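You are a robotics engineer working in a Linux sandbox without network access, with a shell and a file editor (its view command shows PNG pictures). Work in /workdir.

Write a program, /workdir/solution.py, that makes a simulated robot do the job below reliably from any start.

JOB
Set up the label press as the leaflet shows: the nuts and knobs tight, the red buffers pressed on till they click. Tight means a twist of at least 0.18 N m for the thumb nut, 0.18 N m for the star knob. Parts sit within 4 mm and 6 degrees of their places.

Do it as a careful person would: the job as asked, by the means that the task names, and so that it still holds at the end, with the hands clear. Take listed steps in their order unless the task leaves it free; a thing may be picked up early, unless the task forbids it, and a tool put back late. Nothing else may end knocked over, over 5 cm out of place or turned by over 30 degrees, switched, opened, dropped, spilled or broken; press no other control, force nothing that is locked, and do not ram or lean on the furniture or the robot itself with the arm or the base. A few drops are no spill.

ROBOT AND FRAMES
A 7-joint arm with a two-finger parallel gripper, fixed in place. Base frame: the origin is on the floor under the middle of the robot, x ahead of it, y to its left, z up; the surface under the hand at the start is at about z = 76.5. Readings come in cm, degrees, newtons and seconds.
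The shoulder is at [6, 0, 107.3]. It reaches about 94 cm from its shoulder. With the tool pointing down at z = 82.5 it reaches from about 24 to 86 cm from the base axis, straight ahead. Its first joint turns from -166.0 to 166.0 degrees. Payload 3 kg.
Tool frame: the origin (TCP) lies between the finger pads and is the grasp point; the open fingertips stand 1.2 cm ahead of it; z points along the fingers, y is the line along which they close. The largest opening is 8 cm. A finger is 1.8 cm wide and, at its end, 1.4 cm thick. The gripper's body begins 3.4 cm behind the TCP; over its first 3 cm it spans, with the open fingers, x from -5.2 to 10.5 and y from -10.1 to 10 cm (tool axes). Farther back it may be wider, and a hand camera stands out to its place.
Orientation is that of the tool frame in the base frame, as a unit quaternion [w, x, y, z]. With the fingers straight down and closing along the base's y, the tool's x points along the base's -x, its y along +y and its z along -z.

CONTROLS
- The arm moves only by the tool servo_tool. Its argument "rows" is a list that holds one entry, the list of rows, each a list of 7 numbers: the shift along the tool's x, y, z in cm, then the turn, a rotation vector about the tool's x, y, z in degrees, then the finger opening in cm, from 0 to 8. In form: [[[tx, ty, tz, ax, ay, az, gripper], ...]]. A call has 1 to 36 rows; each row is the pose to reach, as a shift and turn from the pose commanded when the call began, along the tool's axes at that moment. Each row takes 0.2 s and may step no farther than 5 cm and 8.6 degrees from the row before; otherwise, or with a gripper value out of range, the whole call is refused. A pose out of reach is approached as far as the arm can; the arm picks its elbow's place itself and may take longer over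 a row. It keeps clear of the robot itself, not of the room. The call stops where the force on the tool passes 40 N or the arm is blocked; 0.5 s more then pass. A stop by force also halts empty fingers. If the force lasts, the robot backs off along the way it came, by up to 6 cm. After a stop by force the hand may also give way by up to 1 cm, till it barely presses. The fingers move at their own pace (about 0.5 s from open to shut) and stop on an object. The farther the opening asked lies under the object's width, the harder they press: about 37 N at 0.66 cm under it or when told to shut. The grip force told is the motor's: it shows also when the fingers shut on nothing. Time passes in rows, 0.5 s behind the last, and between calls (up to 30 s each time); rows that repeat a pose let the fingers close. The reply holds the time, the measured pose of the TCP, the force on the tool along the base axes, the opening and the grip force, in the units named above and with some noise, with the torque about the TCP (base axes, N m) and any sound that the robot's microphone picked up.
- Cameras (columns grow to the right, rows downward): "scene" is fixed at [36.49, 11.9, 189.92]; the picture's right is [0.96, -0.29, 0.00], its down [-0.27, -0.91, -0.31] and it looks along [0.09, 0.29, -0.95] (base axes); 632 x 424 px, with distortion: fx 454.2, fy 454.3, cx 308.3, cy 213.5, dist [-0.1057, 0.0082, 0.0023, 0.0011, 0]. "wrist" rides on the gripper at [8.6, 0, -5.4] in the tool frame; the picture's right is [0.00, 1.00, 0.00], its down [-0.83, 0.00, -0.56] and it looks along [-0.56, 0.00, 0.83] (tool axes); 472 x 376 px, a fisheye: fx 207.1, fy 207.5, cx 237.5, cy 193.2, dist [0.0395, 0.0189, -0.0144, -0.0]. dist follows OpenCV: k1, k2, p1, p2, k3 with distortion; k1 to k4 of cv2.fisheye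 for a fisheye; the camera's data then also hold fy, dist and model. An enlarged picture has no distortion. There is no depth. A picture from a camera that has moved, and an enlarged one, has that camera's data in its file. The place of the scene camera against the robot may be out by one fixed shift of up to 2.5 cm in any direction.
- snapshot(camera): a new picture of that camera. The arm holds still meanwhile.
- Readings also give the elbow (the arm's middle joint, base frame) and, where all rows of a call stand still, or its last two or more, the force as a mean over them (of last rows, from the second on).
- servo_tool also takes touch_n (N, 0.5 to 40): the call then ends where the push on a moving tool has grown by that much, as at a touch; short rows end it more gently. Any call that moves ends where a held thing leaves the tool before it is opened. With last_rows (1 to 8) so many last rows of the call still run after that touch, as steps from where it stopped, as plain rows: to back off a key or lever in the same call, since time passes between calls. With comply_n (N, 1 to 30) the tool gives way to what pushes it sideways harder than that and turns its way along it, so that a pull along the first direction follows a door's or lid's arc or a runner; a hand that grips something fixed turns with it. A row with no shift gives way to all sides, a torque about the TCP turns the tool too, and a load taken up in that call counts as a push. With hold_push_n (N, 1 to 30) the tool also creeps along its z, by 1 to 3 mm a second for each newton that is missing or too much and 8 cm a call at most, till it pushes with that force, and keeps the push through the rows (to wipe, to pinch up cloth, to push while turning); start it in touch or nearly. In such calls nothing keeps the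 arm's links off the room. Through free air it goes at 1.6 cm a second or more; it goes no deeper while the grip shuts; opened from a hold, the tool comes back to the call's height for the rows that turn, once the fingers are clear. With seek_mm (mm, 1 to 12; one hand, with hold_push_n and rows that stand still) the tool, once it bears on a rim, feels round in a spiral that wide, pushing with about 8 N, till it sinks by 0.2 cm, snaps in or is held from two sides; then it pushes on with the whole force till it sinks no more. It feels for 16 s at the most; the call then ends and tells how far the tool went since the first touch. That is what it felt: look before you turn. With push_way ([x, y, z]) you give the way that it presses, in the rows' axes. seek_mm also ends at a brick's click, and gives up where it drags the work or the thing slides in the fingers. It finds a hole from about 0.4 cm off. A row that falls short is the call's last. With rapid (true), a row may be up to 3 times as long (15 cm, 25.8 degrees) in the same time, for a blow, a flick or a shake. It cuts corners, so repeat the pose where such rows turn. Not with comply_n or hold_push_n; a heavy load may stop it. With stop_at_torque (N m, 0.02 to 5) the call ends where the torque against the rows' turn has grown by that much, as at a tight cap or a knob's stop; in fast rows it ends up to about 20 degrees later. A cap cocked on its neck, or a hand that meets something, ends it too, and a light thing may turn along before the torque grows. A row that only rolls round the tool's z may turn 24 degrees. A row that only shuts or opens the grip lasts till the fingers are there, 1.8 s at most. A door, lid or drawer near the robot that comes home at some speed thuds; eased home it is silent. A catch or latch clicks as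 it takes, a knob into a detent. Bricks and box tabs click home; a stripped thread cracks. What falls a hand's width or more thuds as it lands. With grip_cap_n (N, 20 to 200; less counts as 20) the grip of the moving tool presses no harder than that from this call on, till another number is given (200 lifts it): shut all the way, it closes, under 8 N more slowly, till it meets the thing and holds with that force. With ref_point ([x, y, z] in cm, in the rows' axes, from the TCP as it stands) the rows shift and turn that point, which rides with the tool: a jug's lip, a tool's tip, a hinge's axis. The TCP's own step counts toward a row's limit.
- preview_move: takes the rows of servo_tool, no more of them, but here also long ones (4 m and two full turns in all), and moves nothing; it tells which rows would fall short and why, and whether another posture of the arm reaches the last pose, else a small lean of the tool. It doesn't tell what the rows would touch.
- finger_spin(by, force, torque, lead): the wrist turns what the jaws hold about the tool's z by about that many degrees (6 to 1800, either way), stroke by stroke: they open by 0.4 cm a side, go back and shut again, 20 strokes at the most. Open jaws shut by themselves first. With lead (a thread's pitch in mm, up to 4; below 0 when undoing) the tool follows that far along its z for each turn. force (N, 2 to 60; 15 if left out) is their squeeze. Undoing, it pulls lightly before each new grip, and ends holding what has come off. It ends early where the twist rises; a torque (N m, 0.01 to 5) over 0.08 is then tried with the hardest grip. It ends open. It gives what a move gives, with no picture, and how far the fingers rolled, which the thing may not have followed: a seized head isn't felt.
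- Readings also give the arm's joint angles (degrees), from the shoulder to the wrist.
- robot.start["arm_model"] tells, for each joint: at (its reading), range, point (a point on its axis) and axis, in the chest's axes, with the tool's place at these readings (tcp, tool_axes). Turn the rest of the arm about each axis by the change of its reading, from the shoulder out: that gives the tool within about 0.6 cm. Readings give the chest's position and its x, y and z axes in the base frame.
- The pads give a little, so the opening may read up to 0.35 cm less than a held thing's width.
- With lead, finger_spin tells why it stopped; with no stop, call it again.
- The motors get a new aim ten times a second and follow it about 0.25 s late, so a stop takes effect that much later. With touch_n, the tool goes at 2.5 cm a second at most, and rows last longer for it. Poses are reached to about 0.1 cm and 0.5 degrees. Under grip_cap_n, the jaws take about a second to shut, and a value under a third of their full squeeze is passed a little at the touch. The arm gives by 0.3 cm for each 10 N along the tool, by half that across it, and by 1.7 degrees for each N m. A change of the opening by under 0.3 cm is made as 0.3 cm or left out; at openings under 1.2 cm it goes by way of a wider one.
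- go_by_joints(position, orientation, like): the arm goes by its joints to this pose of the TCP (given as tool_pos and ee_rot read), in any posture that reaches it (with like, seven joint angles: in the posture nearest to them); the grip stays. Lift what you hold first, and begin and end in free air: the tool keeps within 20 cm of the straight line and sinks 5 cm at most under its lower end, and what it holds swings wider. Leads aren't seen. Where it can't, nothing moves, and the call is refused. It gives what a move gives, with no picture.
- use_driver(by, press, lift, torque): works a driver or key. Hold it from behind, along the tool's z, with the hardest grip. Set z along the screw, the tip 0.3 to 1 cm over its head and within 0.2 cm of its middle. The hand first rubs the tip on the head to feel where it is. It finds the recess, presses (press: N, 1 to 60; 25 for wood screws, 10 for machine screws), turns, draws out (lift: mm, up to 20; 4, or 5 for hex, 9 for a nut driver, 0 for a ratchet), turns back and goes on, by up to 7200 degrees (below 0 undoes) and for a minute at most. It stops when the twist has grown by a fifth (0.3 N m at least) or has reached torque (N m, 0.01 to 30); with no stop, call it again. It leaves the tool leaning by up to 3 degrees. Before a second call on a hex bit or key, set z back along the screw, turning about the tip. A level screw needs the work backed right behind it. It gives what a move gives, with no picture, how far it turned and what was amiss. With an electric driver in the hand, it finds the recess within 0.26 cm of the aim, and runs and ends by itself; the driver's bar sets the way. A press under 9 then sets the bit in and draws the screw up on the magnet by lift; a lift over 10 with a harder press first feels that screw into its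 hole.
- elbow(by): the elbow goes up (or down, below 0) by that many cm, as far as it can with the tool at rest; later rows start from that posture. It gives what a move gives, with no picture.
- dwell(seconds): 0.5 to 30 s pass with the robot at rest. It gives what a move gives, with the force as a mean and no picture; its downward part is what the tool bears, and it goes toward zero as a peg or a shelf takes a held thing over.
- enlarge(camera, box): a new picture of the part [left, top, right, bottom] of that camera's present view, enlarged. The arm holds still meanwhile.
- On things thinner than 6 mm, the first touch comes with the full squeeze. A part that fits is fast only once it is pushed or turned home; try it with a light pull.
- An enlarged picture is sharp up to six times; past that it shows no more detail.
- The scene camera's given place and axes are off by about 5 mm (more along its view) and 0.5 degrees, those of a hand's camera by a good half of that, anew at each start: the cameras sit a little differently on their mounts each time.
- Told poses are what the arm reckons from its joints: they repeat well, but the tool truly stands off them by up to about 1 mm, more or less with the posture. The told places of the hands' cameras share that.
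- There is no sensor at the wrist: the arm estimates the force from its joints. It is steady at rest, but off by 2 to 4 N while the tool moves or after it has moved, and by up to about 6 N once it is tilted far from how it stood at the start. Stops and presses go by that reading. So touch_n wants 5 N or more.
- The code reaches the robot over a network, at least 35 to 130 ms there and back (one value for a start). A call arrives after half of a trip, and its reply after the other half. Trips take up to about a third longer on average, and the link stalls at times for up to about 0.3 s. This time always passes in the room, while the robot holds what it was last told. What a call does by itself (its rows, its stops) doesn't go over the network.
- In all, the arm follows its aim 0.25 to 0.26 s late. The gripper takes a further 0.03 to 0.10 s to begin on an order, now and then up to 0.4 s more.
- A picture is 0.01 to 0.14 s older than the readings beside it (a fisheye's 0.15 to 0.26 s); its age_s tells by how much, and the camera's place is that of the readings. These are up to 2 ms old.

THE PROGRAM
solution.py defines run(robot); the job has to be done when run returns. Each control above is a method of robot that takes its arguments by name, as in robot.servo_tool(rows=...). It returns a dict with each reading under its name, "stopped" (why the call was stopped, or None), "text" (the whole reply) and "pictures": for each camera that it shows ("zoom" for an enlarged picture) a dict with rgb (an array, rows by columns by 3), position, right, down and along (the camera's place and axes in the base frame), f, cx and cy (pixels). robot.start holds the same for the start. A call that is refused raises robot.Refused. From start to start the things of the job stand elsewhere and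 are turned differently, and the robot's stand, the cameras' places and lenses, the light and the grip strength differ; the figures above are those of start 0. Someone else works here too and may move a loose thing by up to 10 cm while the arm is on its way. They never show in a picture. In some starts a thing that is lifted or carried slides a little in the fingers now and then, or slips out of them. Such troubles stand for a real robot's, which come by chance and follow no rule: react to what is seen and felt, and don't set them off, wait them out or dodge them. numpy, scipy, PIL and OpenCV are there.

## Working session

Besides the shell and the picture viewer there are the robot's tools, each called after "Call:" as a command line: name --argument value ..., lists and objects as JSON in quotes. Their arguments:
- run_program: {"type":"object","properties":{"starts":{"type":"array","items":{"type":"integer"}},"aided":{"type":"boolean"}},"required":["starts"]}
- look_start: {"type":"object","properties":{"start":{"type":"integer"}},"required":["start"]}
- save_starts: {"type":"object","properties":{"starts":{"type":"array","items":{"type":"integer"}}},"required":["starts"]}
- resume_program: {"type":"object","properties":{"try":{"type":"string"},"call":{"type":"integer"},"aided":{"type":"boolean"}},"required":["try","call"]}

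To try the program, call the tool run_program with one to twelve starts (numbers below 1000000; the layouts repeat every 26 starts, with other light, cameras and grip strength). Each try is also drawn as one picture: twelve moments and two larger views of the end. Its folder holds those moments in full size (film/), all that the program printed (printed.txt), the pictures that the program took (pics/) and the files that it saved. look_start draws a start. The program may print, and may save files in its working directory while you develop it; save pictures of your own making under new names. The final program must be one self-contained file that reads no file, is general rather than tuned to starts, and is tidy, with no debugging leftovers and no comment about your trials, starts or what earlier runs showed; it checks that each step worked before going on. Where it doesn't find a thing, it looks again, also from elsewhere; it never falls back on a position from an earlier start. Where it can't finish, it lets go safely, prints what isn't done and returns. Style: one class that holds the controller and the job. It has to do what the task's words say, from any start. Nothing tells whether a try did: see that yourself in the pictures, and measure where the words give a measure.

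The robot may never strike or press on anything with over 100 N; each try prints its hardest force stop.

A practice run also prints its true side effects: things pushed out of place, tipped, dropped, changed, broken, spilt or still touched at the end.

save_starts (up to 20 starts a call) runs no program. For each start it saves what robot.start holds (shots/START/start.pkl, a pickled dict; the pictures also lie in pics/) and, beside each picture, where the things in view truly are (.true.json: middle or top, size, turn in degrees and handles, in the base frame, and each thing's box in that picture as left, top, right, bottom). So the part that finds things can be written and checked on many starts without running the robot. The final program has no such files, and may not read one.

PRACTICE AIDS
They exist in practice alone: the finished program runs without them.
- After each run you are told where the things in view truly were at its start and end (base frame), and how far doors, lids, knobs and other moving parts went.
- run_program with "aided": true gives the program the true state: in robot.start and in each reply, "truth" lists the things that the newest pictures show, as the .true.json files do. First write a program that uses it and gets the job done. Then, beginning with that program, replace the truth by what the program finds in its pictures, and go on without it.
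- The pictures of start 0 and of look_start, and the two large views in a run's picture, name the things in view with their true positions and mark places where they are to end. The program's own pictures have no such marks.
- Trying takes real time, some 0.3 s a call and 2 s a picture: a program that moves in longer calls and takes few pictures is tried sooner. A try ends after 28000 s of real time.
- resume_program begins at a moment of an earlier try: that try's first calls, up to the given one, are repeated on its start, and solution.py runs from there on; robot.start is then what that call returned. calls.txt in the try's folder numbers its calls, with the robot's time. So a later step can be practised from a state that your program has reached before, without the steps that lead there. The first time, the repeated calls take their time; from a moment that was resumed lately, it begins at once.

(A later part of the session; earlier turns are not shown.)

```bash
cd /workdir && cat src/b_models.py
```

```text
# ---------------------------------------------------------------- the press and its parts
# The board's frame lies in the middle of its top, with x along it and y toward the hinge.
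# A part's frame lies in the middle of its underside.

BOARD_THICKNESS = 2.0
SIDES = (1, -1)


def span(half, middle=0.0):
    return middle - half, middle + half


def pin(x, y, zs, radius, tip, chamfer):
    return shape(rod(x, y, (zs[0], zs[1] - chamfer), radius), loop(x, y, zs[1], tip))


def holes(places, z, radius):
    return shape(*[loop(x, y, z, radius) for x, y in places])


def disc(zs, radius):
    return shape(rod(0, 0, zs, radius), loop(0, 0, zs[0], radius), loop(0, 0, zs[1], radius))


def board_shape():
    pieces = [brick(span(18.46), span(13.46), (-BOARD_THICKNESS, 0)), frame(span(18.46), span(13.46), 0, 1.2),
              box(span(4.97), (3.43, 4.59), (0, 1.15)),
              drum(-15.2, -3, (0, 0.91), 2.59), loop(-15.2, -3, 0.91, 2.59), loop(-15.2, -3, 0.91, 2.12)]
    for s in SIDES:
        pieces += [holes([(16.79 * s, 11.77), (16.79 * s, -11.81)], 0.12, 0.685), loop(10.84 * s, -6.02, 0, 0.44),
                   pin(8.5 * s, 11.4, (0, 4.65), 0.3, 0.25, 0.05), pin(8.5 * s, 7.6, (0, 3.8), 0.3, 0.17, 0.12),
                   pin(4.3 * s, -3, (0, 1.1), 0.4, 0.277, 0.12), pin(7 * s, -10.5, (0, 0.9), 0.3, 0.175, 0.12),
                   box(span(0.445, 15.2 + 0.855 * s), span(4.8, -3), (0, 1.6))]
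    return shape(*pieces)


def block_shape():
    pieces = [brick(span(1.1), span(3.1), (0, 1.58)), frame(span(1.1), span(3.1), 0),
              holes([(0, 1.9), (0, -1.9)], 3.0, 0.33)]
    for s in SIDES:
        pieces += [brick(span(1.1), (0.65 * s, 3.1 * s), (0, 2.96)), line((-1.1, 3.1 * s, 2.96), (1.1, 3.1 * s, 2.96)),
                   line((1.1 * s, -0.65, 1.58), (1.1 * s, 0.65, 1.58))]
        for x in span(1.1):
            pieces += [line((x, 0.8 * s, 2.96), (x, 3.1 * s, 2.96)), line((x, 3.1 * s, 0), (x, 3.1 * s, 2.96)),
                       line((x, 0.65 * s, 1.58), (x, 0.65 * s, 2.8))]
    return shape(*pieces)


def arm_shape():
    lying = pose((0, 2.8, 0.9), (0, 90, 0))
    pieces = [box(span(7.27), (1.55, 3.85), (0, 1.8)), brick(span(6), (-3.82, 1.55), (0, 0.56))]
    pieces += [line((-6, -3.82, z), (6, -3.82, z)) for z in (0, 0.56)]
    for s in SIDES:
        pieces += [moved(lying, shape(rod(0, 0, sorted((7.27 * s, 10 * s)), 0.5), loop(0, 0, 10 * s, 0.5))),
                   pin(3.5 * s, -2.2, (0.56, 3.8), 0.3, 0.25, 0.05)]
        pieces += [line((6 * s, -3.82, z), (6 * s, 1.55, z)) for z in (0, 0.56)]
    return shape(*pieces)


def screen_shape():
    bars = [brick(span(10), ys, (0, 1.55)) for ys in ((-8.6, -6.62), (6.38, 8.6))]
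    bars += [brick((8 * s, 10 * s), span(8.6), (0, 1.55)) for s in SIDES]
    return shape(*bars, brick(span(8), (-6.62, 6.38), (0, 0.08)), frame(span(10), span(8.6), 0),
                 frame(span(10), span(8.6), 1.55), frame(span(8), (-6.62, 6.38), 1.55),
                 frame(span(7.02), (-5.69, 5.47), 0.08), holes([(3.5, 7.5), (-3.5, 7.5)], 1.58, 0.335))


def knob_shape():
    def lobes(angle):
        return 1.37 + 0.133 * np.cos(5 * angle)
    return shape(drum(0, 0, (0.55, 1.75), 1.3), loop(0, 0, 1.75, lobes), loop(0, 0, 0.55, lobes),
                 loop(0, 0, 1.75, 0.33), loop(0, 0, 0, 0.33), disc((0, 0.55), 0.9))


def slab(half_x, half_y, height, places, radius, trim=0.12):
    return shape(box(span(half_x), span(half_y), (0, height), trim), holes(places, height, radius),
                 holes(places, 0, radius))


def leaflet_shape(low, high):
    """A level slice of the leaflet's wedge; its frame lies in the middle of its front foot."""
    corners = [(21 * s, y, z) for s in SIDES for z in (low, high) for y in (0.51 * z, 19.3 - 0.21 * z)]
    return shape(solid(corners), *[line(corners[i], corners[j]) for i, j in ((0, 4), (0, 1), (0, 2), (4, 5), (4, 6))])


def grip(point, across, width, depth, cost=0.0):
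    """A place to take a thing: the fingers close along across (None: any way square to its axis) on that width.

    The faces that they meet reach as far as depth round the point.
    """
    return Record(point=np.array(point, float), across=across, width=width, depth=depth, cost=cost)


def kind(name, item, colours, period, falls=(), grips=(), bulk=None):
    """A kind of thing. It looks the same every period degrees (0: round) and may lie turned by each of falls.

    It is looked for by the colours before the comma and may show those behind it too.
    """
    corners = np.vstack([s.corners for s in item.solids])
    middle = (corners.min(0) + corners.max(0)) / 2
    rests = []
    for turn in [(0, 0, 0), *falls]:
        turned = pose(turn=turn) @ pose(-middle)
        rests.append(Record(T=pose((0, 0, -apply(turned, corners)[:, 2].min())) @ turned,
                            period=period if np.linalg.norm(turn) in (0, 180) else 360))
    return Record(name=name, shape=item, solids=(bulk or item).solids, period=period, rests=rests, grips=grips,
                  key=colours.split(",")[0].split(), colours=colours.replace(",", "").split(), corners=corners,
                  middle=middle, size=np.ptp(corners, axis=0), points=body_points(item) if grips else None)


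X, Y, Z = np.eye(3)
OVER, ON_X, ON_Y = (180, 0, 0), (0, 90, 0), (90, 0, 0)
BOARD = kind("board", board_shape(), "board", 180)
BOARD_RIM = frame(span(18.46), span(13.46), 0, 1.2)
STAND = kind("stand", box(span(8.5), span(1.8), (0, 1.85)), "wood, brown", 180)
LEAFLET = kind("leaflet", leaflet_shape(0, 5), "white, grey board wood teal blue", 360,
               bulk=shape(*[leaflet_shape(z, z + 2.2) for z in np.arange(0, 26, 2.2)]))
PARTS = {part.name: part for part in (
    kind("screen", screen_shape(), "blue, wood yellow board", 360, (),
         [grip((0, 7.49, 0.8), Y, 2.2, 0.8), grip((0, -7.61, 0.8), Y, 2.0, 0.8, 6)]
         + [grip((9 * s, y, 0.8), X, 2.0, 0.8, 6 + abs(y) / 4) for s in SIDES for y in (0, -4, 4)]),
    kind("arm", arm_shape(), "teal, white grey", 360, (OVER,),
         [grip((x, 2.7, 1.0), Y, 2.3, 0.85, abs(x)) for x in (0, 3, -3)]),
    kind("platen", slab(5.5, 2.8, 1.56, [(4.3, 0), (-4.3, 0)], 0.44, 0.6), "white, grey", 180, (ON_Y,),
         [grip((x, 0, 0.8), Y, 5.6, 0.8, abs(x)) for x in (0, 2.5, -2.5, 4.6, -4.6)]),
    kind("clamp", slab(5.5, 1.0, 0.98, [(3.5, 0), (-3.5, 0)], 0.33), "white, grey", 180, (ON_Y,),
         [grip((x, 0, 0.5), Y, 2.0, 0.55, abs(x)) for x in (0, 3, -3, 4.8, -4.8)]),
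    kind("squeegee", shape(cushion(span(4), span(0.89), (2.05, 5.42), 0.44), box(span(4), span(0.28), (0, 2.6))),
         "brown green, wood", 180, (ON_Y,), [grip((x, 0, 4.0), Y, 1.8, 1.2, abs(x)) for x in (0, 1.5, -1.5, 3, -3)]),
    kind("block", block_shape(), "teal", 180, (OVER, ON_X, ON_Y),
         [grip((0, 0, 1.7), Y, 6.2, 1.1), grip((0, 0, 1.3), X, 2.2, 0.4, 0.5)]
         + [grip((0, y * s, 1.7), X, 2.2, 1.1, cost) for s in SIDES for y, cost in ((1.9, 1), (2.9, 7))]),
    kind("pot", shape(rod(0, 0, (0, 3.2), 1.98), loop(0, 0, 0, 1.98), disc((3.2, 4.18), 2.1)), "white blue, grey",
         0, (OVER, ON_X), [grip((0, 0, 3.2), None, 4.2, 1.0)]),
    kind("strap", slab(1.1, 3.1, 0.98, [(0, 1.9), (0, -1.9)], 0.33), "white, grey", 180, (ON_X,),
         [grip((0, 0, 0.5), Y, 6.2, 0.55), grip((0, 0, 0.5), X, 2.2, 0.55, 0.2)]
         + [grip((0, y * s, 0.5), X, 2.2, 0.55, cost) for s in SIDES for y, cost in ((1.9, 1.5), (2.9, 7))]),
    kind("peg", shape(disc((0, 1.35), 0.4), rod(0, 0, (1.35, 4.55), 0.75), rod(0, 0, (4.55, 5.4), 0.75, 0.4),
                      loop(0, 0, 1.35, 0.75), loop(0, 0, 5.4, 0.4)), "yellow", 0, (ON_X,),
         [grip((0, 0, 3.3), None, 1.5, 0.75), grip((0, 0, 4.35), None, 1.5, 0.75, 2), grip((0, 0, 2.7), Z, 5.4, 0.4, 5)]),
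    kind("knob", knob_shape(), "grey", 72, (OVER, ON_X),
         [grip((0, 0, 1.3), upright(0, 0, 0, yaw)[:3, 0], 2.8, 0.45) for yaw in range(0, 360, 72)]),
    kind("nut", shape(disc((0.5, 1.5), 1.25), disc((0, 0.5), 0.88), holes([(0, 0)], 1.5, 0.33),
                      holes([(0, 0)], 0, 0.33)), "yellow", 0, (OVER, ON_X), [grip((0, 0, 1.2), None, 2.55, 0.3)]),
    kind("buffer", shape(disc((0, 1.8), 0.8), holes([(0, 0)], 0, 0.3)), "red", 0, (OVER, ON_X),
         [grip((0, 0, 1.2), None, 1.6, 0.6)]),
)}

# The leaflet's steps: a part, what it sits on, and its place (x, y, z, yaw) in that thing's frame.
STEPS = [
    *[("block", "board", (8.5 * s, 9.5, 0, 0)) for s in SIDES],
    ("arm", "board", (0, 6.7, 1.2, 0)),
    *[("strap", "board", (8.5 * s, 9.5, 3.0, 0)) for s in SIDES],
    *[("nut", "board", (8.5 * s, 11.4, 4.0, 0)) for s in SIDES],
    ("platen", "board", (0, -3, 0, 0)),
    *[("buffer", "board", (7 * s, -10.5, 0, 0)) for s in SIDES],
    *[("peg", "board", (10.84 * s, -6.02, -1.35, 0)) for s in SIDES],
    ("screen", "arm", (0, -9.7, 0.6, 0)),
    ("clamp", "arm", (0, -2.2, 2.2, 0)),
    *[("knob", "arm", (3.5 * s, -2.2, 3.2, 0)) for s in SIDES],
    ("pot", "board", (-15.2, -3, 0, 0)),
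    ("squeegee", "board", (15.2, -3, 0, 90)),
]


# ---------------------------------------------------------------- the hand and the arm

LENS = np.array([[0, -0.8271, -0.562, 8.63], [1, 0, 0, 0], [0, -0.562, 0.8271, -5.37], [0, 0, 0, 1]])
SHOULDER = np.array([6.0, 0.0, 107.3])
UPPER_ARM, FOREARM = 32.7, 39.3
WRIST_REACH = 71.6
ROLL_SPAN = 155.0
CLEAR_SIGHT = 14.0
PICTURE_SIZE = np.array([472, 376])
PALM = np.s_[345:372, 150:320]


def hand_pose(point, yaw, tilt=0.0):
    """The tool at a point, its camera side toward yaw and raised by tilt, the fingers closing level."""
    return upright(*point, yaw) @ pose(turn=(0, -tilt, 0)) @ pose(turn=(180, 0, 0))


def hand_yaw(T):
    return heading(T[:3, 1]) + 90.0


def hand_tilt(T):
    return heading((-T[2, 2], T[2, 0]))


def hand_lean(T):
    return float(np.degrees(np.arccos(np.clip(-T[2, 2], -1, 1))))


def finger_boxes(opening):
    """The fingers from their tips back, as spans along the tool's x, y and z."""
    steps = [(-0.15, 1.45, -1.0, 1.2), (0.8, 2.0, -1.7, -0.2), (1.2, 2.6, -2.5, -1.0), (1.6, 3.2, -3.4, -1.8)]
    return [(span(0.95), sorted((s * (opening / 2 + a), s * (opening / 2 + b))), (top, tip))
            for s in SIDES for a, b, top, tip in steps]


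BODY_BOXES = [(span(2.7), span(10.2), (-5.5, -3.4)), (span(3.3), span(10.2), (-10.5, -5.5)),
              ((-5.2, -2.4), span(2.2), (-8.0, -3.4)), ((6.7, 10.6), span(1.7), (-8.5, -3.4)),
              ((3.0, 8.0), span(1.2), (-11.0, -6.0)), (span(5.0), span(5.0), (-27.0, -10.5))]


@functools.lru_cache(None)
def finger_skin(opening):
    return skin(finger_boxes(opening), 0.05, 0.35)


BODY_SKIN = np.vstack([skin(BODY_BOXES[:-1], 0.3, 0.7), skin(BODY_BOXES[-1:], 0.5, 1.5)])
HOUSING_SKIN = 6.5 * unit(skin([(span(1), span(1), span(1))], 0, 0.25))


def wrist_of(T):
    """The middle of the wrist for a tool pose, and the hand's roll against the arm (0: camera toward the base)."""
    along = T[:3, 2]
    back = T[:3, 3] - 20.7 * along
    outward = unit((back - SHOULDER) - ((back - SHOULDER) @ along) * along)
    roll = heading((-outward @ T[:3, 0], np.cross(outward, T[:3, 0]) @ along))
    return back - 8.8 * outward, wrap(roll - 45.0) + 45.0


def overbend(T, wrist):
    """By how much the hand points farther up than the forearm; the wrist bends only a little that way."""
    way = wrist - SHOULDER
    length = np.clip(np.linalg.norm(way), 10, UPPER_ARM + FOREARM - 0.1)
    opening = np.arccos((FOREARM ** 2 + length ** 2 - UPPER_ARM ** 2) / (2 * FOREARM * length))
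    droop = opening - np.arctan2(way[2], np.hypot(*way[:2])) + np.radians(12.1)
    return float(np.degrees(np.arcsin(T[:3, 2] @ (np.sin(droop) * unit(way * (1, 1, 0)) + np.cos(droop) * Z))))


def in_reach(T, slack=0.0):
    wrist, roll = wrist_of(T)
    return (26 < np.linalg.norm(wrist - SHOULDER) < WRIST_REACH + slack and abs(roll - 45) < ROLL_SPAN + 20 * slack
            and overbend(T, wrist) < 22 + 20 * slack)


def between(start, goal, pace=4.3):
    """Poses from after start to goal, pace apart at most, turning the way round that the last joint allows."""
    swing = wrap(heading(goal[:3, 3] - SHOULDER) - heading(start[:3, 3] - SHOULDER))
    rough = swing + wrist_of(goal)[1] - wrist_of(start)[1]
    turn = rough + wrap(hand_yaw(goal) - hand_yaw(start) - rough)
    rest = turn_of(inverse(pose(turn=(0, 0, turn)) @ start) @ goal)
    shift = goal[:3, 3] - start[:3, 3]
    count = int(max(np.linalg.norm(shift) / pace, (abs(turn) + np.linalg.norm(rest)) / 7.5)) + 1
    return [pose(start[:3, 3] + share * shift, (0, 0, share * turn)) @ turned_only(start) @ pose(turn=share * rest)
            for share in np.arange(1, count + 1) / count]


def raised(T, height):
    return pose((0, 0, height)) @ T


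# ---------------------------------------------------------------- room to move
# A relief is a map of the heights of everything on the table.

CELL = 0.25
MAP_CORNER = np.array([-70.0, -130.0])
MAP_SIZE = (1040, 820)


def paint(size, outlines):
    mask = np.zeros(size, np.uint8)
    for corners in outlines:
        cv2.fillConvexPoly(mask, cv2.convexHull(np.clip(16 * corners, -4e5, 4e5).astype(np.int32)), 1, shift=4)
    return mask


def disk(radius):
    return cv2.getStructuringElement(cv2.MORPH_ELLIPSE, (2 * int(radius + 0.5) + 1,) * 2)


def relief_of(things, floor):
    relief = np.full(MAP_SIZE, floor, np.float32)
    for corners in sorted((apply(t.T, s.corners) for t in things for s in t.part.solids), key=lambda c: c[:, 2].max()):
        hull = cv2.convexHull((16 * (corners[:, :2] - MAP_CORNER) / CELL).astype(np.int32))
        cv2.fillConvexPoly(relief, hull, max(floor, corners[:, 2].max()), shift=4)
    return relief


def map_cells(points):
    column, row = np.moveaxis(np.rint((points[..., :2] - MAP_CORNER) / CELL).astype(int), -1, 0)
    return row.clip(0, MAP_SIZE[0] - 1), column.clip(0, MAP_SIZE[1] - 1)


def headroom(relief, points):
    return float((points[:, 2] - relief[map_cells(points)]).min())


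def hand_points(T, opening):
    return np.vstack([apply(T, finger_skin(round(opening, 1))), apply(T, BODY_SKIN), wrist_of(T)[0] + HOUSING_SKIN])
```

```bash
cd /workdir && cat src/c_vision.py; cat dev/x6.py; cat dev/ed.py; cat dev/util.py
```

```text
# ---------------------------------------------------------------- finding things
# A colour is log red/green, log blue/green and log green, each against the table's.

PALETTE = {
    "table": [(0, 0, 0), (0.02, -0.03, -0.3), (0.02, -0.05, -0.6)],
    "board": [(-0.09, -0.07, 0.8), (-0.06, -0.13, 0.3)],
    "white": [(-0.2, 0.22, 1.05), (-0.15, 0.15, 0.6)],
    "grey": [(-0.19, 0.2, 0), (-0.19, 0.22, -0.7), (-0.13, 0.15, -1.4)],
    "teal": [(-0.7, 0.17, 0.2), (-0.8, 0.1, -0.6), (-0.5, 0.1, -1.2)],
    "yellow": [(0, -1.1, 0.8), (0, -0.5, 0.8), (0.13, -0.7, -0.2)],
    "wood": [(0.06, -0.2, 0.7), (0.16, -0.33, 0.1), (0.22, -0.4, -0.6)],
    "red": [(0.7, 0, -0.3), (0.9, 0, -1.2)],
    "blue": [(-0.85, 0.7, 0.1), (-0.1, 0.55, -1.5)],
    "brown": [(0.12, -0.04, -0.55), (0.25, -0.15, -1.0), (0.3, -0.1, -1.6)],
    "green": [(-1.0, -0.55, -0.4), (-0.45, -0.3, -0.9)],
}
SHADE_WEIGHTS = np.array([1.0, 1.0, 0.22])
SHADES = np.vstack(list(PALETTE.values())) * SHADE_WEIGHTS
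SHADE_NAMES = np.array([name for name, shades in PALETTE.items() for _ in shades])
TABLE_ON_WHITE = np.array([0.18, -0.2, -0.6])


def log_colours(rgb):
    red, green, blue = np.moveaxis(np.log(rgb + 8.0), -1, 0)
    return np.stack([red - green, blue - green, green], -1)


def top_view(view, middle, half, cell, table_colour):
    """The picture laid on a level plane round a point, with each cell's nearest shade."""
    ticks = np.arange(-half, half, cell)
    x, y = np.meshgrid(middle[0] + ticks, middle[1] + ticks)
    pixels = project(view, np.stack([x, y, np.full(x.shape, middle[2])], -1))
    top = Record(view=view, eye=view.T[:3, 3], corner=np.array([x[0, 0], y[0, 0]]), z=middle[2], cell=cell,
                 size=x.shape, seen=in_picture(view, pixels))
    top.seen &= ~shadow(top, view.hand, np.eye(4))
    colours = log_colours(sample(cv2.GaussianBlur(view.rgb.astype(np.float32), (0, 0), 0.6), pixels)) - table_colour
    bare = top.seen & (np.hypot(colours[..., 0], colours[..., 1]) < 0.05)
    if bare.sum() > 0.03 * top.seen.sum():
        colours[..., 2] -= np.median(colours[bare, 2])
    top.shades = ((colours * SHADE_WEIGHTS) @ SHADES.T - (SHADES ** 2).sum(1) / 2).argmax(-1)
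    return top


def coloured(top, colours):
    return np.isin(SHADE_NAMES, colours)[top.shades] & top.seen


def cells(top, points):
    """Where points appear in a top view."""
    scale = (top.eye[2] - top.z) / np.maximum(top.eye[2] - points[..., 2:], 0.2)
    return (top.eye[:2] + (points[..., :2] - top.eye[:2]) * scale - top.corner) / top.cell


def shadow(top, solids, T):
    return paint(top.size, [cells(top, apply(T, s.corners)) for s in solids]) > 0


def in_view(top, thing):
    """Whether all of a thing would show in a top view."""
    at = np.rint(cells(top, apply(thing.T, thing.part.corners))).astype(int)
    return bool(((at > 5) & (at < top.size[0] - 5)).all() and grown(top, ~top.seen, 0.5)[at[:, 1], at[:, 0]].sum() == 0)


def grown(top, mask, margin):
    return cv2.dilate(mask.astype(np.uint8), disk(margin / top.cell)) > 0


def slide(grid, solids, T, reach, rim):
    """Shifts a pose to where its outline holds the highest scores and a rim round it the lowest."""
    outlines = [cells(grid, apply(T, s.corners)) for s in solids]
    rim, reach = int(rim / grid.cell) + 1, int(reach / grid.cell) + 1
    low = np.floor(np.vstack(outlines).min(0)) - rim
    size = (np.vstack(outlines).max(0) - low + rim + 2).astype(int).clip(1, 400)
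    inside = paint(size[::-1], [o - low for o in outlines])
    template = (1.5 * inside - 0.5 * cv2.dilate(inside, disk(rim))).astype(np.float32)
    patch = cv2.warpAffine(grid.score, np.column_stack([np.eye(2), reach - low]), (size + 2 * reach).tolist(),
                           flags=cv2.INTER_NEAREST)
    _, best, _, at = cv2.minMaxLoc(cv2.matchTemplate(patch, template, cv2.TM_CCORR))
    out = T.copy()
    out[:2, 3] += (np.array(at) - reach) * grid.cell * (grid.eye[2] - T[2, 3]) / (grid.eye[2] - grid.z)
    return best / max(np.abs(template).sum(), 1), out


def score_grid(top, part, taken):
    """How well each cell suits a thing's colours, in cells as coarse as its size allows."""
    score = np.where(coloured(top, part.colours), np.where(taken, 0.2, 1.0), -1.0 * top.seen).astype(np.float32)
    factor = int(np.clip(np.sqrt(np.prod(np.sort(part.size)[1:])) / 22, top.cell, 0.5) / top.cell)
    return Record(eye=top.eye, z=top.z, cell=top.cell * factor, corner=top.corner + top.cell * (factor - 1) / 2,
                  score=cv2.resize(score, None, fx=1 / factor, fy=1 / factor, interpolation=cv2.INTER_AREA))


def matches(grid, part, rest, seed, level):
    """The few poses near a seed at which a thing's outline fits the scores best, with their merits."""
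    height = level + apply(rest.T, part.middle)[2]
    x, y = grid.eye[:2] + (seed - grid.eye[:2]) * (grid.eye[2] - height) / (grid.eye[2] - grid.z)
    length, solids = part.size.max(), part.shape.solids
    step, rim = np.clip(120 / length, 9, 18), max(0.3, 0.04 * length)
    found = [slide(grid, solids, upright(x, y, level, yaw) @ rest.T, 0.4 * length, rim)
             for yaw in np.arange(0, max(rest.period, 1), step)]
    peaks = [m for i, m in enumerate(found) if m[0] >= max(0.2, found[i - 1][0], found[(i + 1) % len(found)][0])]
    out = []
    for _, T in sorted(peaks, key=lambda m: -m[0])[:4]:
        turns = step * np.linspace(-0.5, 0.5, 5) if rest.period else [0]
        out.append(max((slide(grid, solids, about(apply(T, part.middle), turn * Z) @ T, 0.5 + 0.1 * length, rim)
                        for turn in turns), key=lambda m: m[0]))
    return [m for m in out if m[0] > max(o[0] for o in out) - 0.12]


def seeds(top, part, taken):
    """Places at which to try a thing: the middles of the patches of its colour, several in a large patch."""
    mask = (coloured(top, part.key) & ~taken).astype(np.uint8)
    mask = cv2.morphologyEx(cv2.morphologyEx(mask, cv2.MORPH_OPEN, disk(0.2 / top.cell)), cv2.MORPH_CLOSE, disk(3))
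    count, patches = cv2.connectedComponents(mask)
    thin, middling, long = np.sort(part.size)
    for k in range(1, count):
        points = top.corner + np.argwhere(patches == k)[:, ::-1] * top.cell
        area, extent = len(points) * top.cell ** 2, np.ptp(points, axis=0) + top.cell
        if area > max(0.2 * thin * long, 0.12 * middling * long) and extent.max() < 25 + 1.5 * long:
            tile = ((points - points.min(0)) / extent * np.ceil(extent / (1.5 * long))).astype(int) @ (1000, 1)
            yield from (points[tile == t].mean(0) for t in np.unique(tile) if (tile == t).mean() > 0.03)


def find_board(top):
    """The pose in which the board's outline fits a top view best, but for a half turn."""
    grid = score_grid(top, BOARD, np.zeros(top.size, bool))
    middle = top.corner + top.cell * top.size[0] / 2
    return max((slide(grid, BOARD.solids[:1], upright(*middle, top.z, yaw), top.cell * top.size[0] / 2 - 20, 2)
                for yaw in range(0, 180, 3)), key=lambda m: m[0])


def find_leaflet(top, board):
    """Fits the leaflet to the white foot that faces the board from behind."""
    grid = score_grid(top, LEAFLET, shadow(top, BOARD.solids, board))
    foot = brick(span(21), (0, 3), (0, 0.1)).solids
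    _, T = max((slide(grid, foot, board @ upright(0, 26, -BOARD_THICKNESS, yaw), 16, 3) for yaw in range(-40, 41, 2)),
               key=lambda m: m[0])
    return max((fit([top.view], LEAFLET.shape, T @ upright(x, y, 0), (2, 2, 0, 0, 0, 4), (0.9, 0.6, 0.4, 0.2))
                for x in (0, -1.2, 1.2) for y in (0, -1)), key=lambda fitted: fitted.support)


def off_table(top):
    """The cells beyond the table's edges."""
    ground = cv2.morphologyEx(coloured(top, ["table", "board"]).astype(np.uint8), cv2.MORPH_OPEN, disk(0.5 / top.cell))
    if not ground.any():
        return np.ones(top.size, bool)
    return ~grown(top, paint(top.size, [cv2.findNonZero(ground)[:, 0]]), 1.0)


def judge(top, thing, taken, screens, spread=(0.5, 0.5, 0, 0, 0, 8)):
    """Fits a thing to the edges and rates it from 0 to 1 by them and by its colours."""
    fitted = fit([top.view], thing.part.shape, thing.T, spread, (0.4, 0.25, 0.15, 0.1), screens=screens)
    cover = shadow(top, thing.part.shape.solids, fitted.T)
    mine = coloured(top, thing.part.colours) & ~taken
    rim = grown(top, cover, 0.7) & ~grown(top, cover, 0.25)
    filled = mine[cover].sum() / max((cover & ~taken & top.seen).sum(), 0.6 * cover.sum(), 1)
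    spilt = (mine & coloured(top, thing.part.key) | ~top.seen)[rim].sum() / max(rim.sum(), 1)
    quality = fitted.support ** 0.4 * filled * (1 - spilt) ** 2
    return Record(part=thing.part, T=fitted.T, quality=float(quality), cover=cover, fixed=False)


def recognise(top, parts, taken, levels_at, screens, rivals):
    """The things of these kinds in a top view, outside the cells that are taken by known things.

    Rivals are earlier findings, which stand unless something fits their cells better.
    """
    taken, things = taken.copy(), []

    def accept(tries, least):
        for thing in sorted(tries, key=lambda t: -t.quality ** 4 * t.cover.sum()):
            if thing.quality > least and taken[thing.cover].mean() < 0.45:
                things.append(thing)
                taken[grown(top, thing.cover, 0.25)] = True

    doubtful = []
    for fallen, part in itertools.product((False, True), parts):
        rests = part.rests[1:] if fallen else part.rests[:1]
        tries, places = [], list(seeds(top, part, taken)) if rests else []
        grid = score_grid(top, part, taken) if places else None
        for seed, rest in itertools.product(places, rests):
            for level in levels_at(seed, 4.0):
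                tries += [judge(top, Record(part=part, T=T), taken, screens)
                          for merit, T in matches(grid, part, rest, seed, level)
                          if merit > 0.35 and level in levels_at(apply(T, part.middle)[:2], 0.0)]
        for thing in tries:
            thing.quality -= 0.08 * fallen
        tries += [thing for thing in rivals if thing.part is part and not fallen]
        accept(tries, 0.8)
        doubtful += tries
    accept(doubtful, 0.5)
    return things


def likeness(top, part, known):
    """How well each cell suits a part's colours, given the known things that may hide it or look like it."""
    like, unlike = 0.5 * coloured(top, part.key) + 0.5 * coloured(top, part.colours), -1.0 * top.seen
    for thing in known:
        cover = shadow(top, thing.part.solids[thing.part is BOARD:], thing.T)
        unlike[cover] = -0.5
        if set(thing.part.key) & set(part.colours):
            like[cover] = np.minimum(like[cover], 0.3)
    return np.pad(np.where(like > 0, like, unlike)[1:-1, 1:-1], 1)


def find_propped(part, tops, known, floor, screens, hints):
    """The pose in which a part fits pictures from several sides best, however it lies among the known things.

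    A crowd of random poses climbs toward the part's colours; the best of them are then fitted to the edges.
    """
    relief, scores = relief_of(known, floor), [likeness(top, part, known) for top in tops]
    random = np.random.default_rng(0)
    cloud = random.choice(part.points, 100) - part.middle
    largest = np.prod(np.sort(cloud.std(0))[1:])

    def rate(clouds, by_area=False):
        merits = -1.5 * (clouds[..., 2] < relief[map_cells(clouds)] - 0.25).mean(-1)
        for top, score in zip(tops, scores):
            at = cells(top, clouds)
            column, row = np.moveaxis(np.rint(at).astype(int).clip(0, top.size[0] - 1), -1, 0)
            votes, spread = score[row, column].mean(-1), (at - at.mean(-2, keepdims=True)) * top.cell
            if by_area:
                area = np.sqrt(np.linalg.det(spread.swapaxes(-1, -2) @ spread / len(cloud)))
                votes = (votes + 0.3 * votes.clip(0) * area / largest) / 1.3
            merits = merits + votes / len(tops)
        return merits

    width = tops[0].size[0] * tops[0].cell
    spots = (*tops[0].corner, floor) + random.random((200000, 3)) * (width, width, 9)
    spots = spots[np.argsort(-rate(spots[:, None]) - 0.1 * random.random(len(spots)))[:2000]]
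    turns = Rotation.from_quat(random.normal(size=(len(spots), 4))).as_matrix()
    merits = np.full(len(spots), -9.0)
    for step in np.geomspace(1, 0.06, 90):
        new_spots = spots + step * random.normal(size=spots.shape) * (0.2 + part.size.max() / 15)
        new_turns = Rotation.from_rotvec(0.5 * step * random.normal(size=spots.shape)).as_matrix() @ turns
        new_merits = rate(new_spots[:, None] + cloud @ new_turns.swapaxes(1, 2), True)
        better = new_merits > merits
        spots[better], turns[better], merits[better] = new_spots[better], new_turns[better], new_merits[better]
        keep = np.argsort(-merits)[:max(30, int(0.95 * len(spots)))]
        spots, turns, merits = spots[keep], turns[keep], merits[keep]

    def refined(T):
        seen = fit([top.view for top in tops], part.shape, T, (0.4, 0.4, 0.4, 10, 10, 10), (0.5, 0.35, 0.25, 0.15, 0.1),
                   screens=screens)
        colour = rate(apply(seen.T, cloud + part.middle))
        seen.merit = seen.support * np.clip(0.5 + colour / 1.4, 0, 1) + 0.03 * seen.T[2, 2]
        return seen

    starts = [np.vstack([np.column_stack([R, spot - R @ part.middle]), (0, 0, 0, 1)]) for R, spot in zip(turns, spots)]
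    best = max(map(refined, [*starts, *hints]), key=lambda seen: seen.merit)
    levelled = [about(apply(best.T, part.middle), turn_between(np.sign(axis[2]) * axis, Z)) @ best.T
                for axis in best.T[:3, :3].T]
    best = max([best, *map(refined, levelled)], key=lambda seen: seen.merit)
    for turn in [*90 * np.eye(3), *-90 * np.eye(3), *random.normal(0, 12, (12, 3)), *180 * np.eye(3), 24 * Z, 48 * Z]:
        best = max(best, refined(best.T @ about(part.middle, turn)), key=lambda seen: seen.merit)
    return best
_R = {}
def _chaos_go(self, poses):
    if not _R:
        rng = _R["rng"] = np.random.default_rng(int(self.robot.start["pictures"]["wrist"]["rgb"].sum()) + SEED)
        _R["steps"] = {int(rng.choice([3, 4])), int(rng.choice([10, 11])), int(rng.choice([1, 5, 6, 8, 9, 13, 14, 15]))}
        print("CHAOS at", _R["steps"])
    if self.held and self.done in _R["steps"] and _s._getframe(2).f_code.co_name == "hover":
        _R["steps"].discard(self.done)
        over = [i for i, T in enumerate(poses) if (np.abs(apply(inverse(self.board.T), T[:3, 3])[:2]) < (19, 14)).all()]
        cut = int(_R["rng"].choice(over))
        shift = pose((*_R["rng"].uniform(-1.5, 1.5, 2), 0))
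        self.follow(poses[:cut + 1]); self.follow([shift @ raised(self.tool, 0.7)] * 2)
        print("CHAOS drop", self.held.part.name, "board", apply(inverse(self.board.T), self.tool[:3, 3]).round(1))
        self.set_fingers(min(8.0, self.held.hold.width + 2)); self.robot.dwell(seconds=1); self.set_fingers(0.0)
        raise RuntimeError("CHAOS slip")
    return LabelPress.go(self, poses)
DevPress.go = _chaos_go
SEED = 2
V, J, M, G, H = 'src/c_vision.py', 'src/d_job.py', 'src/b_models.py', 'src/a_geo.py', 'dev/hooks.py'
def sub(path, old, new):
    s = open(path).read()
    assert s.count(old) == 1, (path, old[:60], s.count(old))
    open(path, 'w').write(s.replace(old, new))
import sys,pickle,json,glob,time
sys.path.insert(0,'/workdir/dev')
from mont import mont
import cv2, numpy as np
def drawfit(view,items,scale=1,colour=(255,0,255),screens=()):
    import solution as S
    im=np.ascontiguousarray(view.rgb[:,:,::-1])
    if scale!=1: im=cv2.resize(im,None,fx=scale,fy=scale,interpolation=cv2.INTER_CUBIC)
    for item,T in items:
        e=S.find_edges(view,item,T,0.01,[*view.hand,*screens])
        if len(e.index):
            for p in S.project(view,S.apply(T,e.points)):
                cv2.circle(im,(int(round(((p[0]+.5)*scale-.5)*16)),int(round(((p[1]+.5)*scale-.5)*16))),10,colour,-1,cv2.LINE_AA,4)
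    return im
def truth(s):
    import solution as S
    th={}
    for c in ('scene','wrist'):
        for t in json.load(open(f'/workdir/shots/{s%26}/pics/000_{c}.true.json'))['things']: th[(t['name'],tuple(t['centre']))]=t
    out=[]
    for (n,c),t in th.items():
        k=n.split()[-1]
        out.append((k,S.upright(c[0],c[1],74.38,t['yaw']),t))
    return out
def hullmask(view,solids,T):
    import solution as S
    m=np.zeros(view.rgb.shape[:2],np.uint8)
    for s in solids:
        w=S.apply(T,s.corners)
        if S.apply(S.inverse(view.T),w)[:,2].min()<1: continue
        cv2.fillConvexPoly(m,cv2.convexHull((S.project(view,w)*16).astype(np.int32)),1,shift=4)
    return m
def loadview(v):
    import lib as S
    v=S.Record(**v); v.light=cv2.GaussianBlur(v.rgb.astype(np.float32)**S.GAMMA,(0,0),0.7); return v
def loadjob(path):
    import lib as S
    class R: start=pickle.load(open('/workdir/shots/0/start.pkl','rb'))
    job=S.LabelPress(R); S._unpack(job,pickle.load(open(path,'rb'))); return job
```

```bash
cd /workdir && sed -n 646,664p src/d_job.py; ls runs | tail -30; for s in 64 33 55 67 52; do echo == $s; grep -n -i -E "setback|CHAOS|Not done|set up" runs/021_start$s/out.txt | head -40; done
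```

```text
        slid = max((fit([view], part.shape, pivot @ pose((x, 0, z), (0, turn, 0)) @ inverse(pivot) @ before,
                        (0.4, 0.1, 0.4, 2, 6, 2), (0.4, *reaches), axes) for x, z, turn in slips), key=lambda f: f.support)
        seen = slid if slid.support > firm.support + 0.07 else firm
        print("   in hand %.2f" % firm.support, firm.change.round(2), "| free %.2f" % slid.support, ((slid.T - before)[:3, 3] @ axes).round(2), (turn_of(slid.T @ inverse(before)) @ axes).round(1), "SLID" * (seen is slid))  # dev
        if seen.support < 0.45:
            raise RuntimeError(f"the {part.name} can't be made out in the fingers")
        self.held.inside = inverse(self.tool) @ seen.T

    def hover(self, goal):
        """Brings the held part over its goal and measures the hold; tells how high it has to start."""
        entry = -headroom(self.relief(0.6), apply(goal, self.held.part.points))
        self.travel(raised(goal, entry + 1.3) @ inverse(self.held.inside))
        self.check_hold()
        return entry

    def downward(self):
        return [float(v) for v in -self.tool[2, :3]]

    def gap_to(self, goal):
017_start38
017_start39
017_start40
017_start41
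018_start1
019_start27
019_start28
019_start31
019_start33
019_start35
019_start36
019_start52
019_start55
019_start58
019_start61
019_start64
019_start67
020_start1
021_start27
021_start28
021_start31
021_start33
021_start35
021_start36
021_start52
021_start55
021_start58
021_start63
021_start64
021_start67
== 64
1:CHAOS at {10, 4, 14}
37:CHAOS drop strap board [-9.5 12.   8.3]
38:Setback: CHAOS slip
104:CHAOS drop peg board [12.7 -6.1  5.3]
105:Setback: CHAOS slip
152:CHAOS drop knob board [14.7  1.5  8.6]
153:Setback: CHAOS slip
169:Setback: the knob is not where it was
198:Setback: no loose knob was found
233:Setback: no loose knob was found
267:Setback: no loose knob was found
301:Setback: no loose knob was found
335:Setback: no loose knob was found
372:Setback: no loose knob was found
405:Setback: no loose knob was found
440:Setback: no loose knob was found
473:Setback: no loose knob was found
474:Not done: knob, knob, pot, squeegee
== 33
1:CHAOS at {10, 4, 6}
7:Setback: the block is not where it was
44:CHAOS drop strap board [ 1.2 10.5  8.7]
45:Setback: CHAOS slip
102:Setback: no loose nut was found
125:CHAOS drop nut board [-6.6 11.6  8.5]
126:Setback: CHAOS slip
130:Setback: the nut can't be taken where it lies
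138:Setback: the nut can't be taken where it lies
145:Setback: the nut can't be taken where it lies
152:Setback: the nut can't be taken where it lies
156:Setback: the nut can't be taken where it lies
161:Setback: the nut can't be taken where it lies
169:Setback: the nut can't be taken where it lies
173:Setback: the nut is not where it was
177:Setback: the nut is not where it was
178:Not done: nut, platen, buffer, buffer, peg, peg, screen, clamp, knob, knob, pot, squeegee
== 55
1:CHAOS at {11, 3, 14}
30:CHAOS drop strap board [7.8 9.3 8.2]
31:Setback: CHAOS slip
37:Setback: the strap is not where it was
43:Setback: the strap is not where it was
49:Setback: the strap is not where it was
152:CHAOS drop peg board [-10.6  -6.7   8.9]
153:Setback: CHAOS slip
196:CHAOS drop knob board [ 13.4 -11.5   8.5]
197:Setback: CHAOS slip
260:The label press is set up.
== 67
1:CHAOS at {11, 4, 13}
37:CHAOS drop strap board [3.3 7.5 8.6]
38:Setback: CHAOS slip
75:Setback: the nut is not where it was
94:Setback: the platen slipped out of the fingers
133:CHAOS drop peg board [-4.2 -4.5  8.7]
134:Setback: CHAOS slip
172:CHAOS drop clamp board [-0.5  4.5  8.6]
173:Setback: CHAOS slip
183:Setback: no loose clamp was found
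256:The label press is set up.
== 52
1:CHAOS at {10, 3, 14}
29:Setback: the strap is not where it was
33:CHAOS drop strap board [13.4  8.2  8.2]
34:Setback: CHAOS slip
122:CHAOS drop peg board [11.  -8.   5.3]
123:Setback: CHAOS slip
126:Setback: the arm did not get where it was sent
129:Setback: the arm did not get where it was sent
132:Setback: the arm did not get where it was sent
185:CHAOS drop knob board [4.2 5.  8.3]
186:Setback: CHAOS slip
202:Setback: the knob is not where it was
239:Setback: no loose knob was found
281:The label press is set up.
```

```bash
cd /workdir && sed -n 28,60p runs/021_start55/out.txt | cut -c1-220; echo; sed -n 170,190p runs/021_start67/out.txt | cut -c1-220; echo; sed -n 183,250p runs/021_start52/out.txt | cut -c1-200; echo; sed -n 60,104p runs/021_start33/out.txt | cut -c1-200
```

```text
  pick strap support 1.00 [-0.1   0.03  0.01] tilt 0 roll 106 w 6.2 cost 0.7
   width 6.15 grip 30.2 F [0.1, 0.5, -1.0] at [ 0.04 -0.    0.95]
CHAOS drop strap board [7.8 9.3 8.2]
Setback: CHAOS slip
STEP 3 strap t 203.5 call 122 cpu 44
  examined strap support 0.58 merit 0.61 [48.2 50.4 76.5] tilt 42
     truth [([48.0, 50.4, 76.2], 158)]
  shifting strap
  pick strap support 0.24 [-0.   -0.03  0.12] tilt 29 roll 8 w 2.2 cost 18.5
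Setback: the strap is not where it was
STEP 3 strap t 240.7 call 138 cpu 57
  examined strap support 0.56 merit 0.58 [48.2 50.4 76.6] tilt 43
     truth [([48.0, 50.4, 76.2], 158)]
  shifting strap
  pick strap support 0.26 [ 0.02 -0.04  0.41] tilt 29 roll 7 w 2.2 cost 17.2
Setback: the strap is not where it was
STEP 3 strap t 276.2 call 154 cpu 70
  examined strap support 0.57 merit 0.59 [48.2 50.4 76.6] tilt 43
     truth [([48.0, 50.4, 76.2], 158)]
  shifting strap
  pick strap support 0.26 [ 0.01 -0.03  0.59] tilt 29 roll 7 w 2.2 cost 17.2
Setback: the strap is not where it was
STEP 3 strap t 311.9 call 170 cpu 83
  examined strap support 0.92 merit 0.94 [48.  50.4 76.2] tilt 22
     truth [([48.0, 50.4, 76.2], 158)]
  shifting strap
  pick strap support 0.99 [-0.02  0.03 -0.03] tilt 21 roll 16 w 2.2 cost 3.4
   width 2.07 grip 30.5 F [0.8, 0.7, -1.3] at [-0.47  0.    1.25]
   in hand 1.00 [ 0.04  0.05 -0.    0.21  0.58  0.4 ] | free 1.00 [ 0.06  0.05 -0.01] [0.3 0.7 0.4] 
   lowered: gap 0.08 off [0.08 0.03] [-0.1 -0.1 -0.2] F [0.3, 0.8, 1.0] 
STEP 3 strap t 360.2 call 193 cpu 94
  pick strap support 1.00 [-0.04 -0.03  0.01] tilt 0 roll 140 w 2.2 cost 3.0
   width 2.11 grip 30.1 F [0.8, 0.8, -0.8] at [0.03 0.   0.96]

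  pick clamp support 0.83 [-0.13  0.01  0.04] tilt 0 roll 25 w 2.0 cost 0.7
   width 1.92 grip 26.0 F [-1.2, -2.1, 1.8] at [ 0.02 -0.    0.91]
CHAOS drop clamp board [-0.5  4.5  8.6]
Setback: CHAOS slip
STEP 13 clamp t 1201.1 call 587 cpu 144
  remeasured support 0.62 [-0.02  0.01 -0.01 -0.04 -0.   -0.01]
   straightened [60.7, -10.9, 5.6, 133.1, 1.3, 57.6, 65.6] None
  examined clamp support 0.08 merit 0.10 [ 19.  113.2  88. ] tilt 57
     truth []
  examined clamp support 0.89 merit 0.92 [40.9 41.6 82. ] tilt 1
     truth [([41.0, 41.7, 82.0], 0)]
  examined clamp support 0.66 merit 0.66 [41.2 41.9 81.6] tilt 85
     truth [([41.0, 41.7, 82.0], 0)]
Setback: no loose clamp was found
   straightened [63.5, -10.9, 3.1, 133.1, 0.5, 57.7, 66.1] None
  examined clamp support 0.56 merit 0.55 [41.2 41.9 81.9] tilt 103
     truth [([41.0, 41.7, 82.0], 0)]
STEP 13 clamp t 1394.9 call 677 cpu 210
  remeasured support 0.81 [ 0.    0.   -0.01 -0.03 -0.    0.04]
  examined clamp support 0.90 merit 0.93 [40.9 41.6 82.1] tilt 4
     truth [([41.0, 41.7, 82.0], 0)]

  pick knob support 0.85 [-0.12  0.07 -0.01] tilt 0 roll 122 w 2.8 cost 0.1
   width 3.02 grip 28.3 F [0.2, 1.9, 0.6] at [0.01 0.   0.13]
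CHAOS drop knob board [4.2 5.  8.3]
Setback: CHAOS slip
   straightened [75.8, -13.9, 5.1, 130.5, 1.5, 63.3, 80.0] None
  examined knob support 0.40 merit 0.43 [47.8 45.7 81. ] tilt 6
     truth []
   straightened [75.8, -13.9, 5.2, 130.5, 1.3, 63.1, 80.3] None
  examined knob support 0.35 merit 0.24 [47.5 45.9 79.7] tilt 78
     truth []
  examined knob support 0.55 merit 0.54 [47.6 45.9 80.7] tilt 126
     truth []
STEP 14 knob t 1373.7 call 655 cpu 202
  remeasured support 0.77 [ 0.04 -0.02  0.    0.01  0.   -0.17]
   straightened [74.9, -13.8, 6.0, 130.4, 1.8, 63.2, 79.8] None
  examined knob support 0.54 merit 0.53 [47.8 45.9 80.7] tilt 122
     truth []
  shifting knob
  pick knob support 0.43 [-0.06 -0.03  0.64] tilt 31 roll 102 w 2.8 cost 4.0
Setback: the knob is not where it was
  examined knob support 0.53 merit 0.51 [47.6 45.9 80.7] tilt 128
     truth []
STEP 14 knob t 1448.1 call 688 cpu 224
  remeasured support 0.83 [0.02 0.01 0.01 0.04 0.   0.17]
   straightened [74.0, -13.9, 6.8, 130.5, 1.8, 63.3, 79.8] None
  examined knob support 0.51 merit 0.49 [47.6 45.9 80.8] tilt 127
     truth []
  pick knob support 0.82 [ 0.04 -0.04 -0.05] tilt 0 roll -97 w 2.8 cost 0.2
   width 3.02 grip 27.9 F [0.7, -0.4, -0.3] at [-0.04  0.    0.12]
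   in hand 0.87 [-0.06  0.02 -0.03 -0.03 -0.37 -0.12] | free 0.89 [ 0.02  0.03 -0.08] [-0.1 -0.1 -0.1] 
   over: entry 0.55 off [0.04 0.04]
   lowered: gap 0.63 off [-0.07 -0.05] [ 0.   0.  -0.1] F [-0.8, -0.5, 0.9] 
   rolled: gap 0.53 off [ 0.02 -0.02] F [-2.2, 0.3, 6.7]
   pulled: rise 0.01 F [1.8, 3.5, -2.2]
   placed support 0.87 [-0.    0.02  0.58] [ -0.3   0.8 173.9]
TIGHTEN 14 t 1548.0 call 730
   spin: at [-0.08  0.    2.21] [45.3, 29.0, 5.1, 117.2, -4.4, 33.8, 13.7] ['stops so far: 3, the hardest at 40 N', 'fingers rolled: 880.0', 'strokes: 6'] 1616.0
   spin: at [ 0.   -0.01  1.99] [74.1, 32.2, -23.7, 115.6, 19.9, 37.2, 18.6] ['stops so far: 3, the hardest at 40 N', 'fingers rolled: 880.0', 'strokes: 8'] 1688.7
   firm [3.02, 3.02, 3.02, 3.02, 3.02, 3.02, 3.02, 3.02, 3.02, 3.02, 3.02, 3.02, 3.02, 3.02, 2.95, 2.86, 2.81, 2.81, 2.81, 2.81, 2.81, 2.81, 2.9, 2.98] [-0.01, -0.05, -0.01, -0.01, 0.0, 0.05, -0.04, -
   placed support 0.81 [ 0.03 -0.04  0.09] [-0.   0.1 28.6]
STEP 15 knob t 1729.1 call 775 cpu 238
  remeasured support 0.75 [-0.02 -0.02 -0.   -0.03  0.   -0.08]
   straightened [77.7, -13.7, 3.4, 130.4, 0.9, 63.5, 80.6] None
  examined knob support 0.43 merit 0.34 [47.1 46.  79.2] tilt 37
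     truth []
  examined knob support 0.75 merit 0.78 [47.4 45.9 79.9] tilt 20
     truth []
  examined knob support 0.33 merit 0.34 [47.9 46.2 80. ] tilt 88
     truth []
   straightened [76.1, -13.9, 4.8, 130.5, 1.4, 63.3, 79.9] None
  examined knob support 0.36 merit 0.22 [43.8 46.2 83.6] tilt 66
     truth []
  examined knob support 0.66 merit 0.69 [47.3 45.8 79.9] tilt 21
     truth []
  examined knob support 0.70 merit 0.73 [47.3 45.9 80. ] tilt 21
     truth []
Setback: no loose knob was found
  examined knob support 0.65 merit 0.68 [47.3 45.9 80. ] tilt 22
     truth []
STEP 15 knob t 2008.7 call 908 cpu 330
  remeasured support 0.87 [ 0.05  0.01 -0.    0.    0.    0.12]
   straightened [76.4, -13.7, 4.6, 130.3, 1.3, 63.5, 80.2] None
  examined knob support 0.73 merit 0.76 [47.4 45.9 79.8] tilt 19
     truth []
  shifting knob
  pick knob support 0.76 [0.05 0.01 0.41] tilt 1 roll -58 w 2.8 cost 11.8
   width 3.02 grip 28.1 F [-0.4, 1.5, 0.4] at [0.02 0.   0.96]
   in hand 0.36 [-0.01  0.03 -0.01  0.06 -0.1   0.29] | free 0.66 [ 0.14 -0.04 -0.13] [ 4.6  1.8 -2.1] SLID

   lowered: gap 0.09 off [-0.02  0.01] [ 0.  -0.3 -0.1] F [-1.1, -0.9, 1.0] 
STEP 4 strap t 404.5 call 226 cpu 90
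  pick strap support 0.97 [ 0.03 -0.08 -0.22] tilt 0 roll 73 w 6.2 cost 0.7
   width 6.16 grip 33.4 F [-1.5, 1.3, 1.5] at [ 0.03 -0.    0.81]
   in hand 0.96 [-0.03  0.01  0.   -0.04 -0.21 -0.11] | free 0.95 [-0.05  0.01  0.01] [-0.1 -0.4 -0.1] 
   over: entry 1.60 off [-0.02 -0.01]
   lowered: gap 0.10 off [-0.02  0.04] [ 0.1  0.1 -0.1] F [-0.4, 0.0, 1.5] 
   placed support 1.00 [-0.01  0.02  0.1 ] [-0. -0. -0.]
STEP 5 nut t 429.2 call 246 cpu 91
  pick nut support 0.85 [-0.06 -0.01 -0.  ] tilt 0 roll 175 w 2.55 cost 0.2
   width 2.48 grip 33.9 F [-0.9, -0.8, 0.9] at [-0.02 -0.    0.16]
   in hand 0.88 [-0.    0.06  0.02 -0.16  0.59  0.02] | free 0.91 [-0.17  0.05  0.12] [-0.3  0.1  0. ] 
   over: entry 0.60 off [-0.02 -0.01]
   lowered: gap 0.60 off [ 0.01 -0.02] [-0.1 -0.4 -0.1] F [-1.6, -0.5, 1.3] 
   rolled: gap 0.48 off [-0.05  0.03] F [-3.2, -1.3, 5.8]
   pulled: rise 0.00 F [-1.6, 1.9, -6.0]
   placed support 0.95 [ 0.03 -0.12  0.47] [  0.3  -0.3 104.4]
TIGHTEN 5 t 467.0 call 269
   spin: at [-0.12  0.03  1.64] [46.9, 26.3, -5.8, 124.2, 3.5, 29.7, 8.4] ['fingers rolled: 880.0', 'strokes: 6'] 532.7
   spin: at [-0.09  0.06  1.6 ] [48.1, 26.5, -7.0, 123.8, 4.5, 30.2, 8.1] ['fingers rolled: 880.0', 'strokes: 6'] 592.3
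   firm [2.34, 2.34, 2.34, 2.34, 2.34, 2.34, 2.34, 2.34, 2.34, 2.34, 2.34, 2.34, 2.34, 2.34, 2.34, 2.34, 2.34, 2.34, 2.34, 2.34, 2.34, 2.34, 2.34, 2.34, 2.36, 2.44] [-0.02, -0.01, 0.0, 0.12, -0.03, -0
   placed support 0.90 [ 0.09 -0.07 -0.06] [ 0.3 -0.3  0. ]
STEP 6 nut t 632.3 call 316 cpu 95
  examined nut support 0.98 merit 0.50 [35.1 30.2 84.5] tilt 77
     truth [([48.7, 36.7, 81.2], 0)]
  examined nut support 1.00 merit 0.49 [59.  18.2 81.4] tilt 102
     truth [([48.7, 36.7, 81.2], 0)]
  examined nut support 0.69 merit 0.37 [44.  19.9 82.2] tilt 21
     truth []
  examined nut support 0.43 merit 0.23 [42.7 59.5 81.9] tilt 69
     truth [([48.7, 36.7, 81.2], 0)]
  examined nut support 0.63 merit 0.33 [57.6 42.3 81.7] tilt 65
     truth [([48.7, 36.7, 81.2], 0)]
   straightened [41.8, -18.7, 4.0, 137.7, 1.4, 60.7, 44.7] None
  examined nut support 0.99 merit 0.47 [42.1 15.8 80.9] tilt 145
     truth []
  examined nut support 0.66 merit 0.34 [42.5 58.3 82.5] tilt 65
     truth [([48.7, 36.7, 81.2], 0)]
  examined nut support 0.41 merit 0.22 [56.1 41.8 83.3] tilt 66
     truth [([48.7, 36.7, 81.2], 0)]
  examined nut support 0.45 merit 0.26 [15.2 39.8 80.3] tilt 14
     truth []
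Setback: no loose nut was found
   straightened [42.4, -18.5, 3.5, 137.6, 1.0, 60.8, 45.4] None
  examined nut support 0.37 merit 0.18 [18.5 22.3 82.7] tilt 109
```

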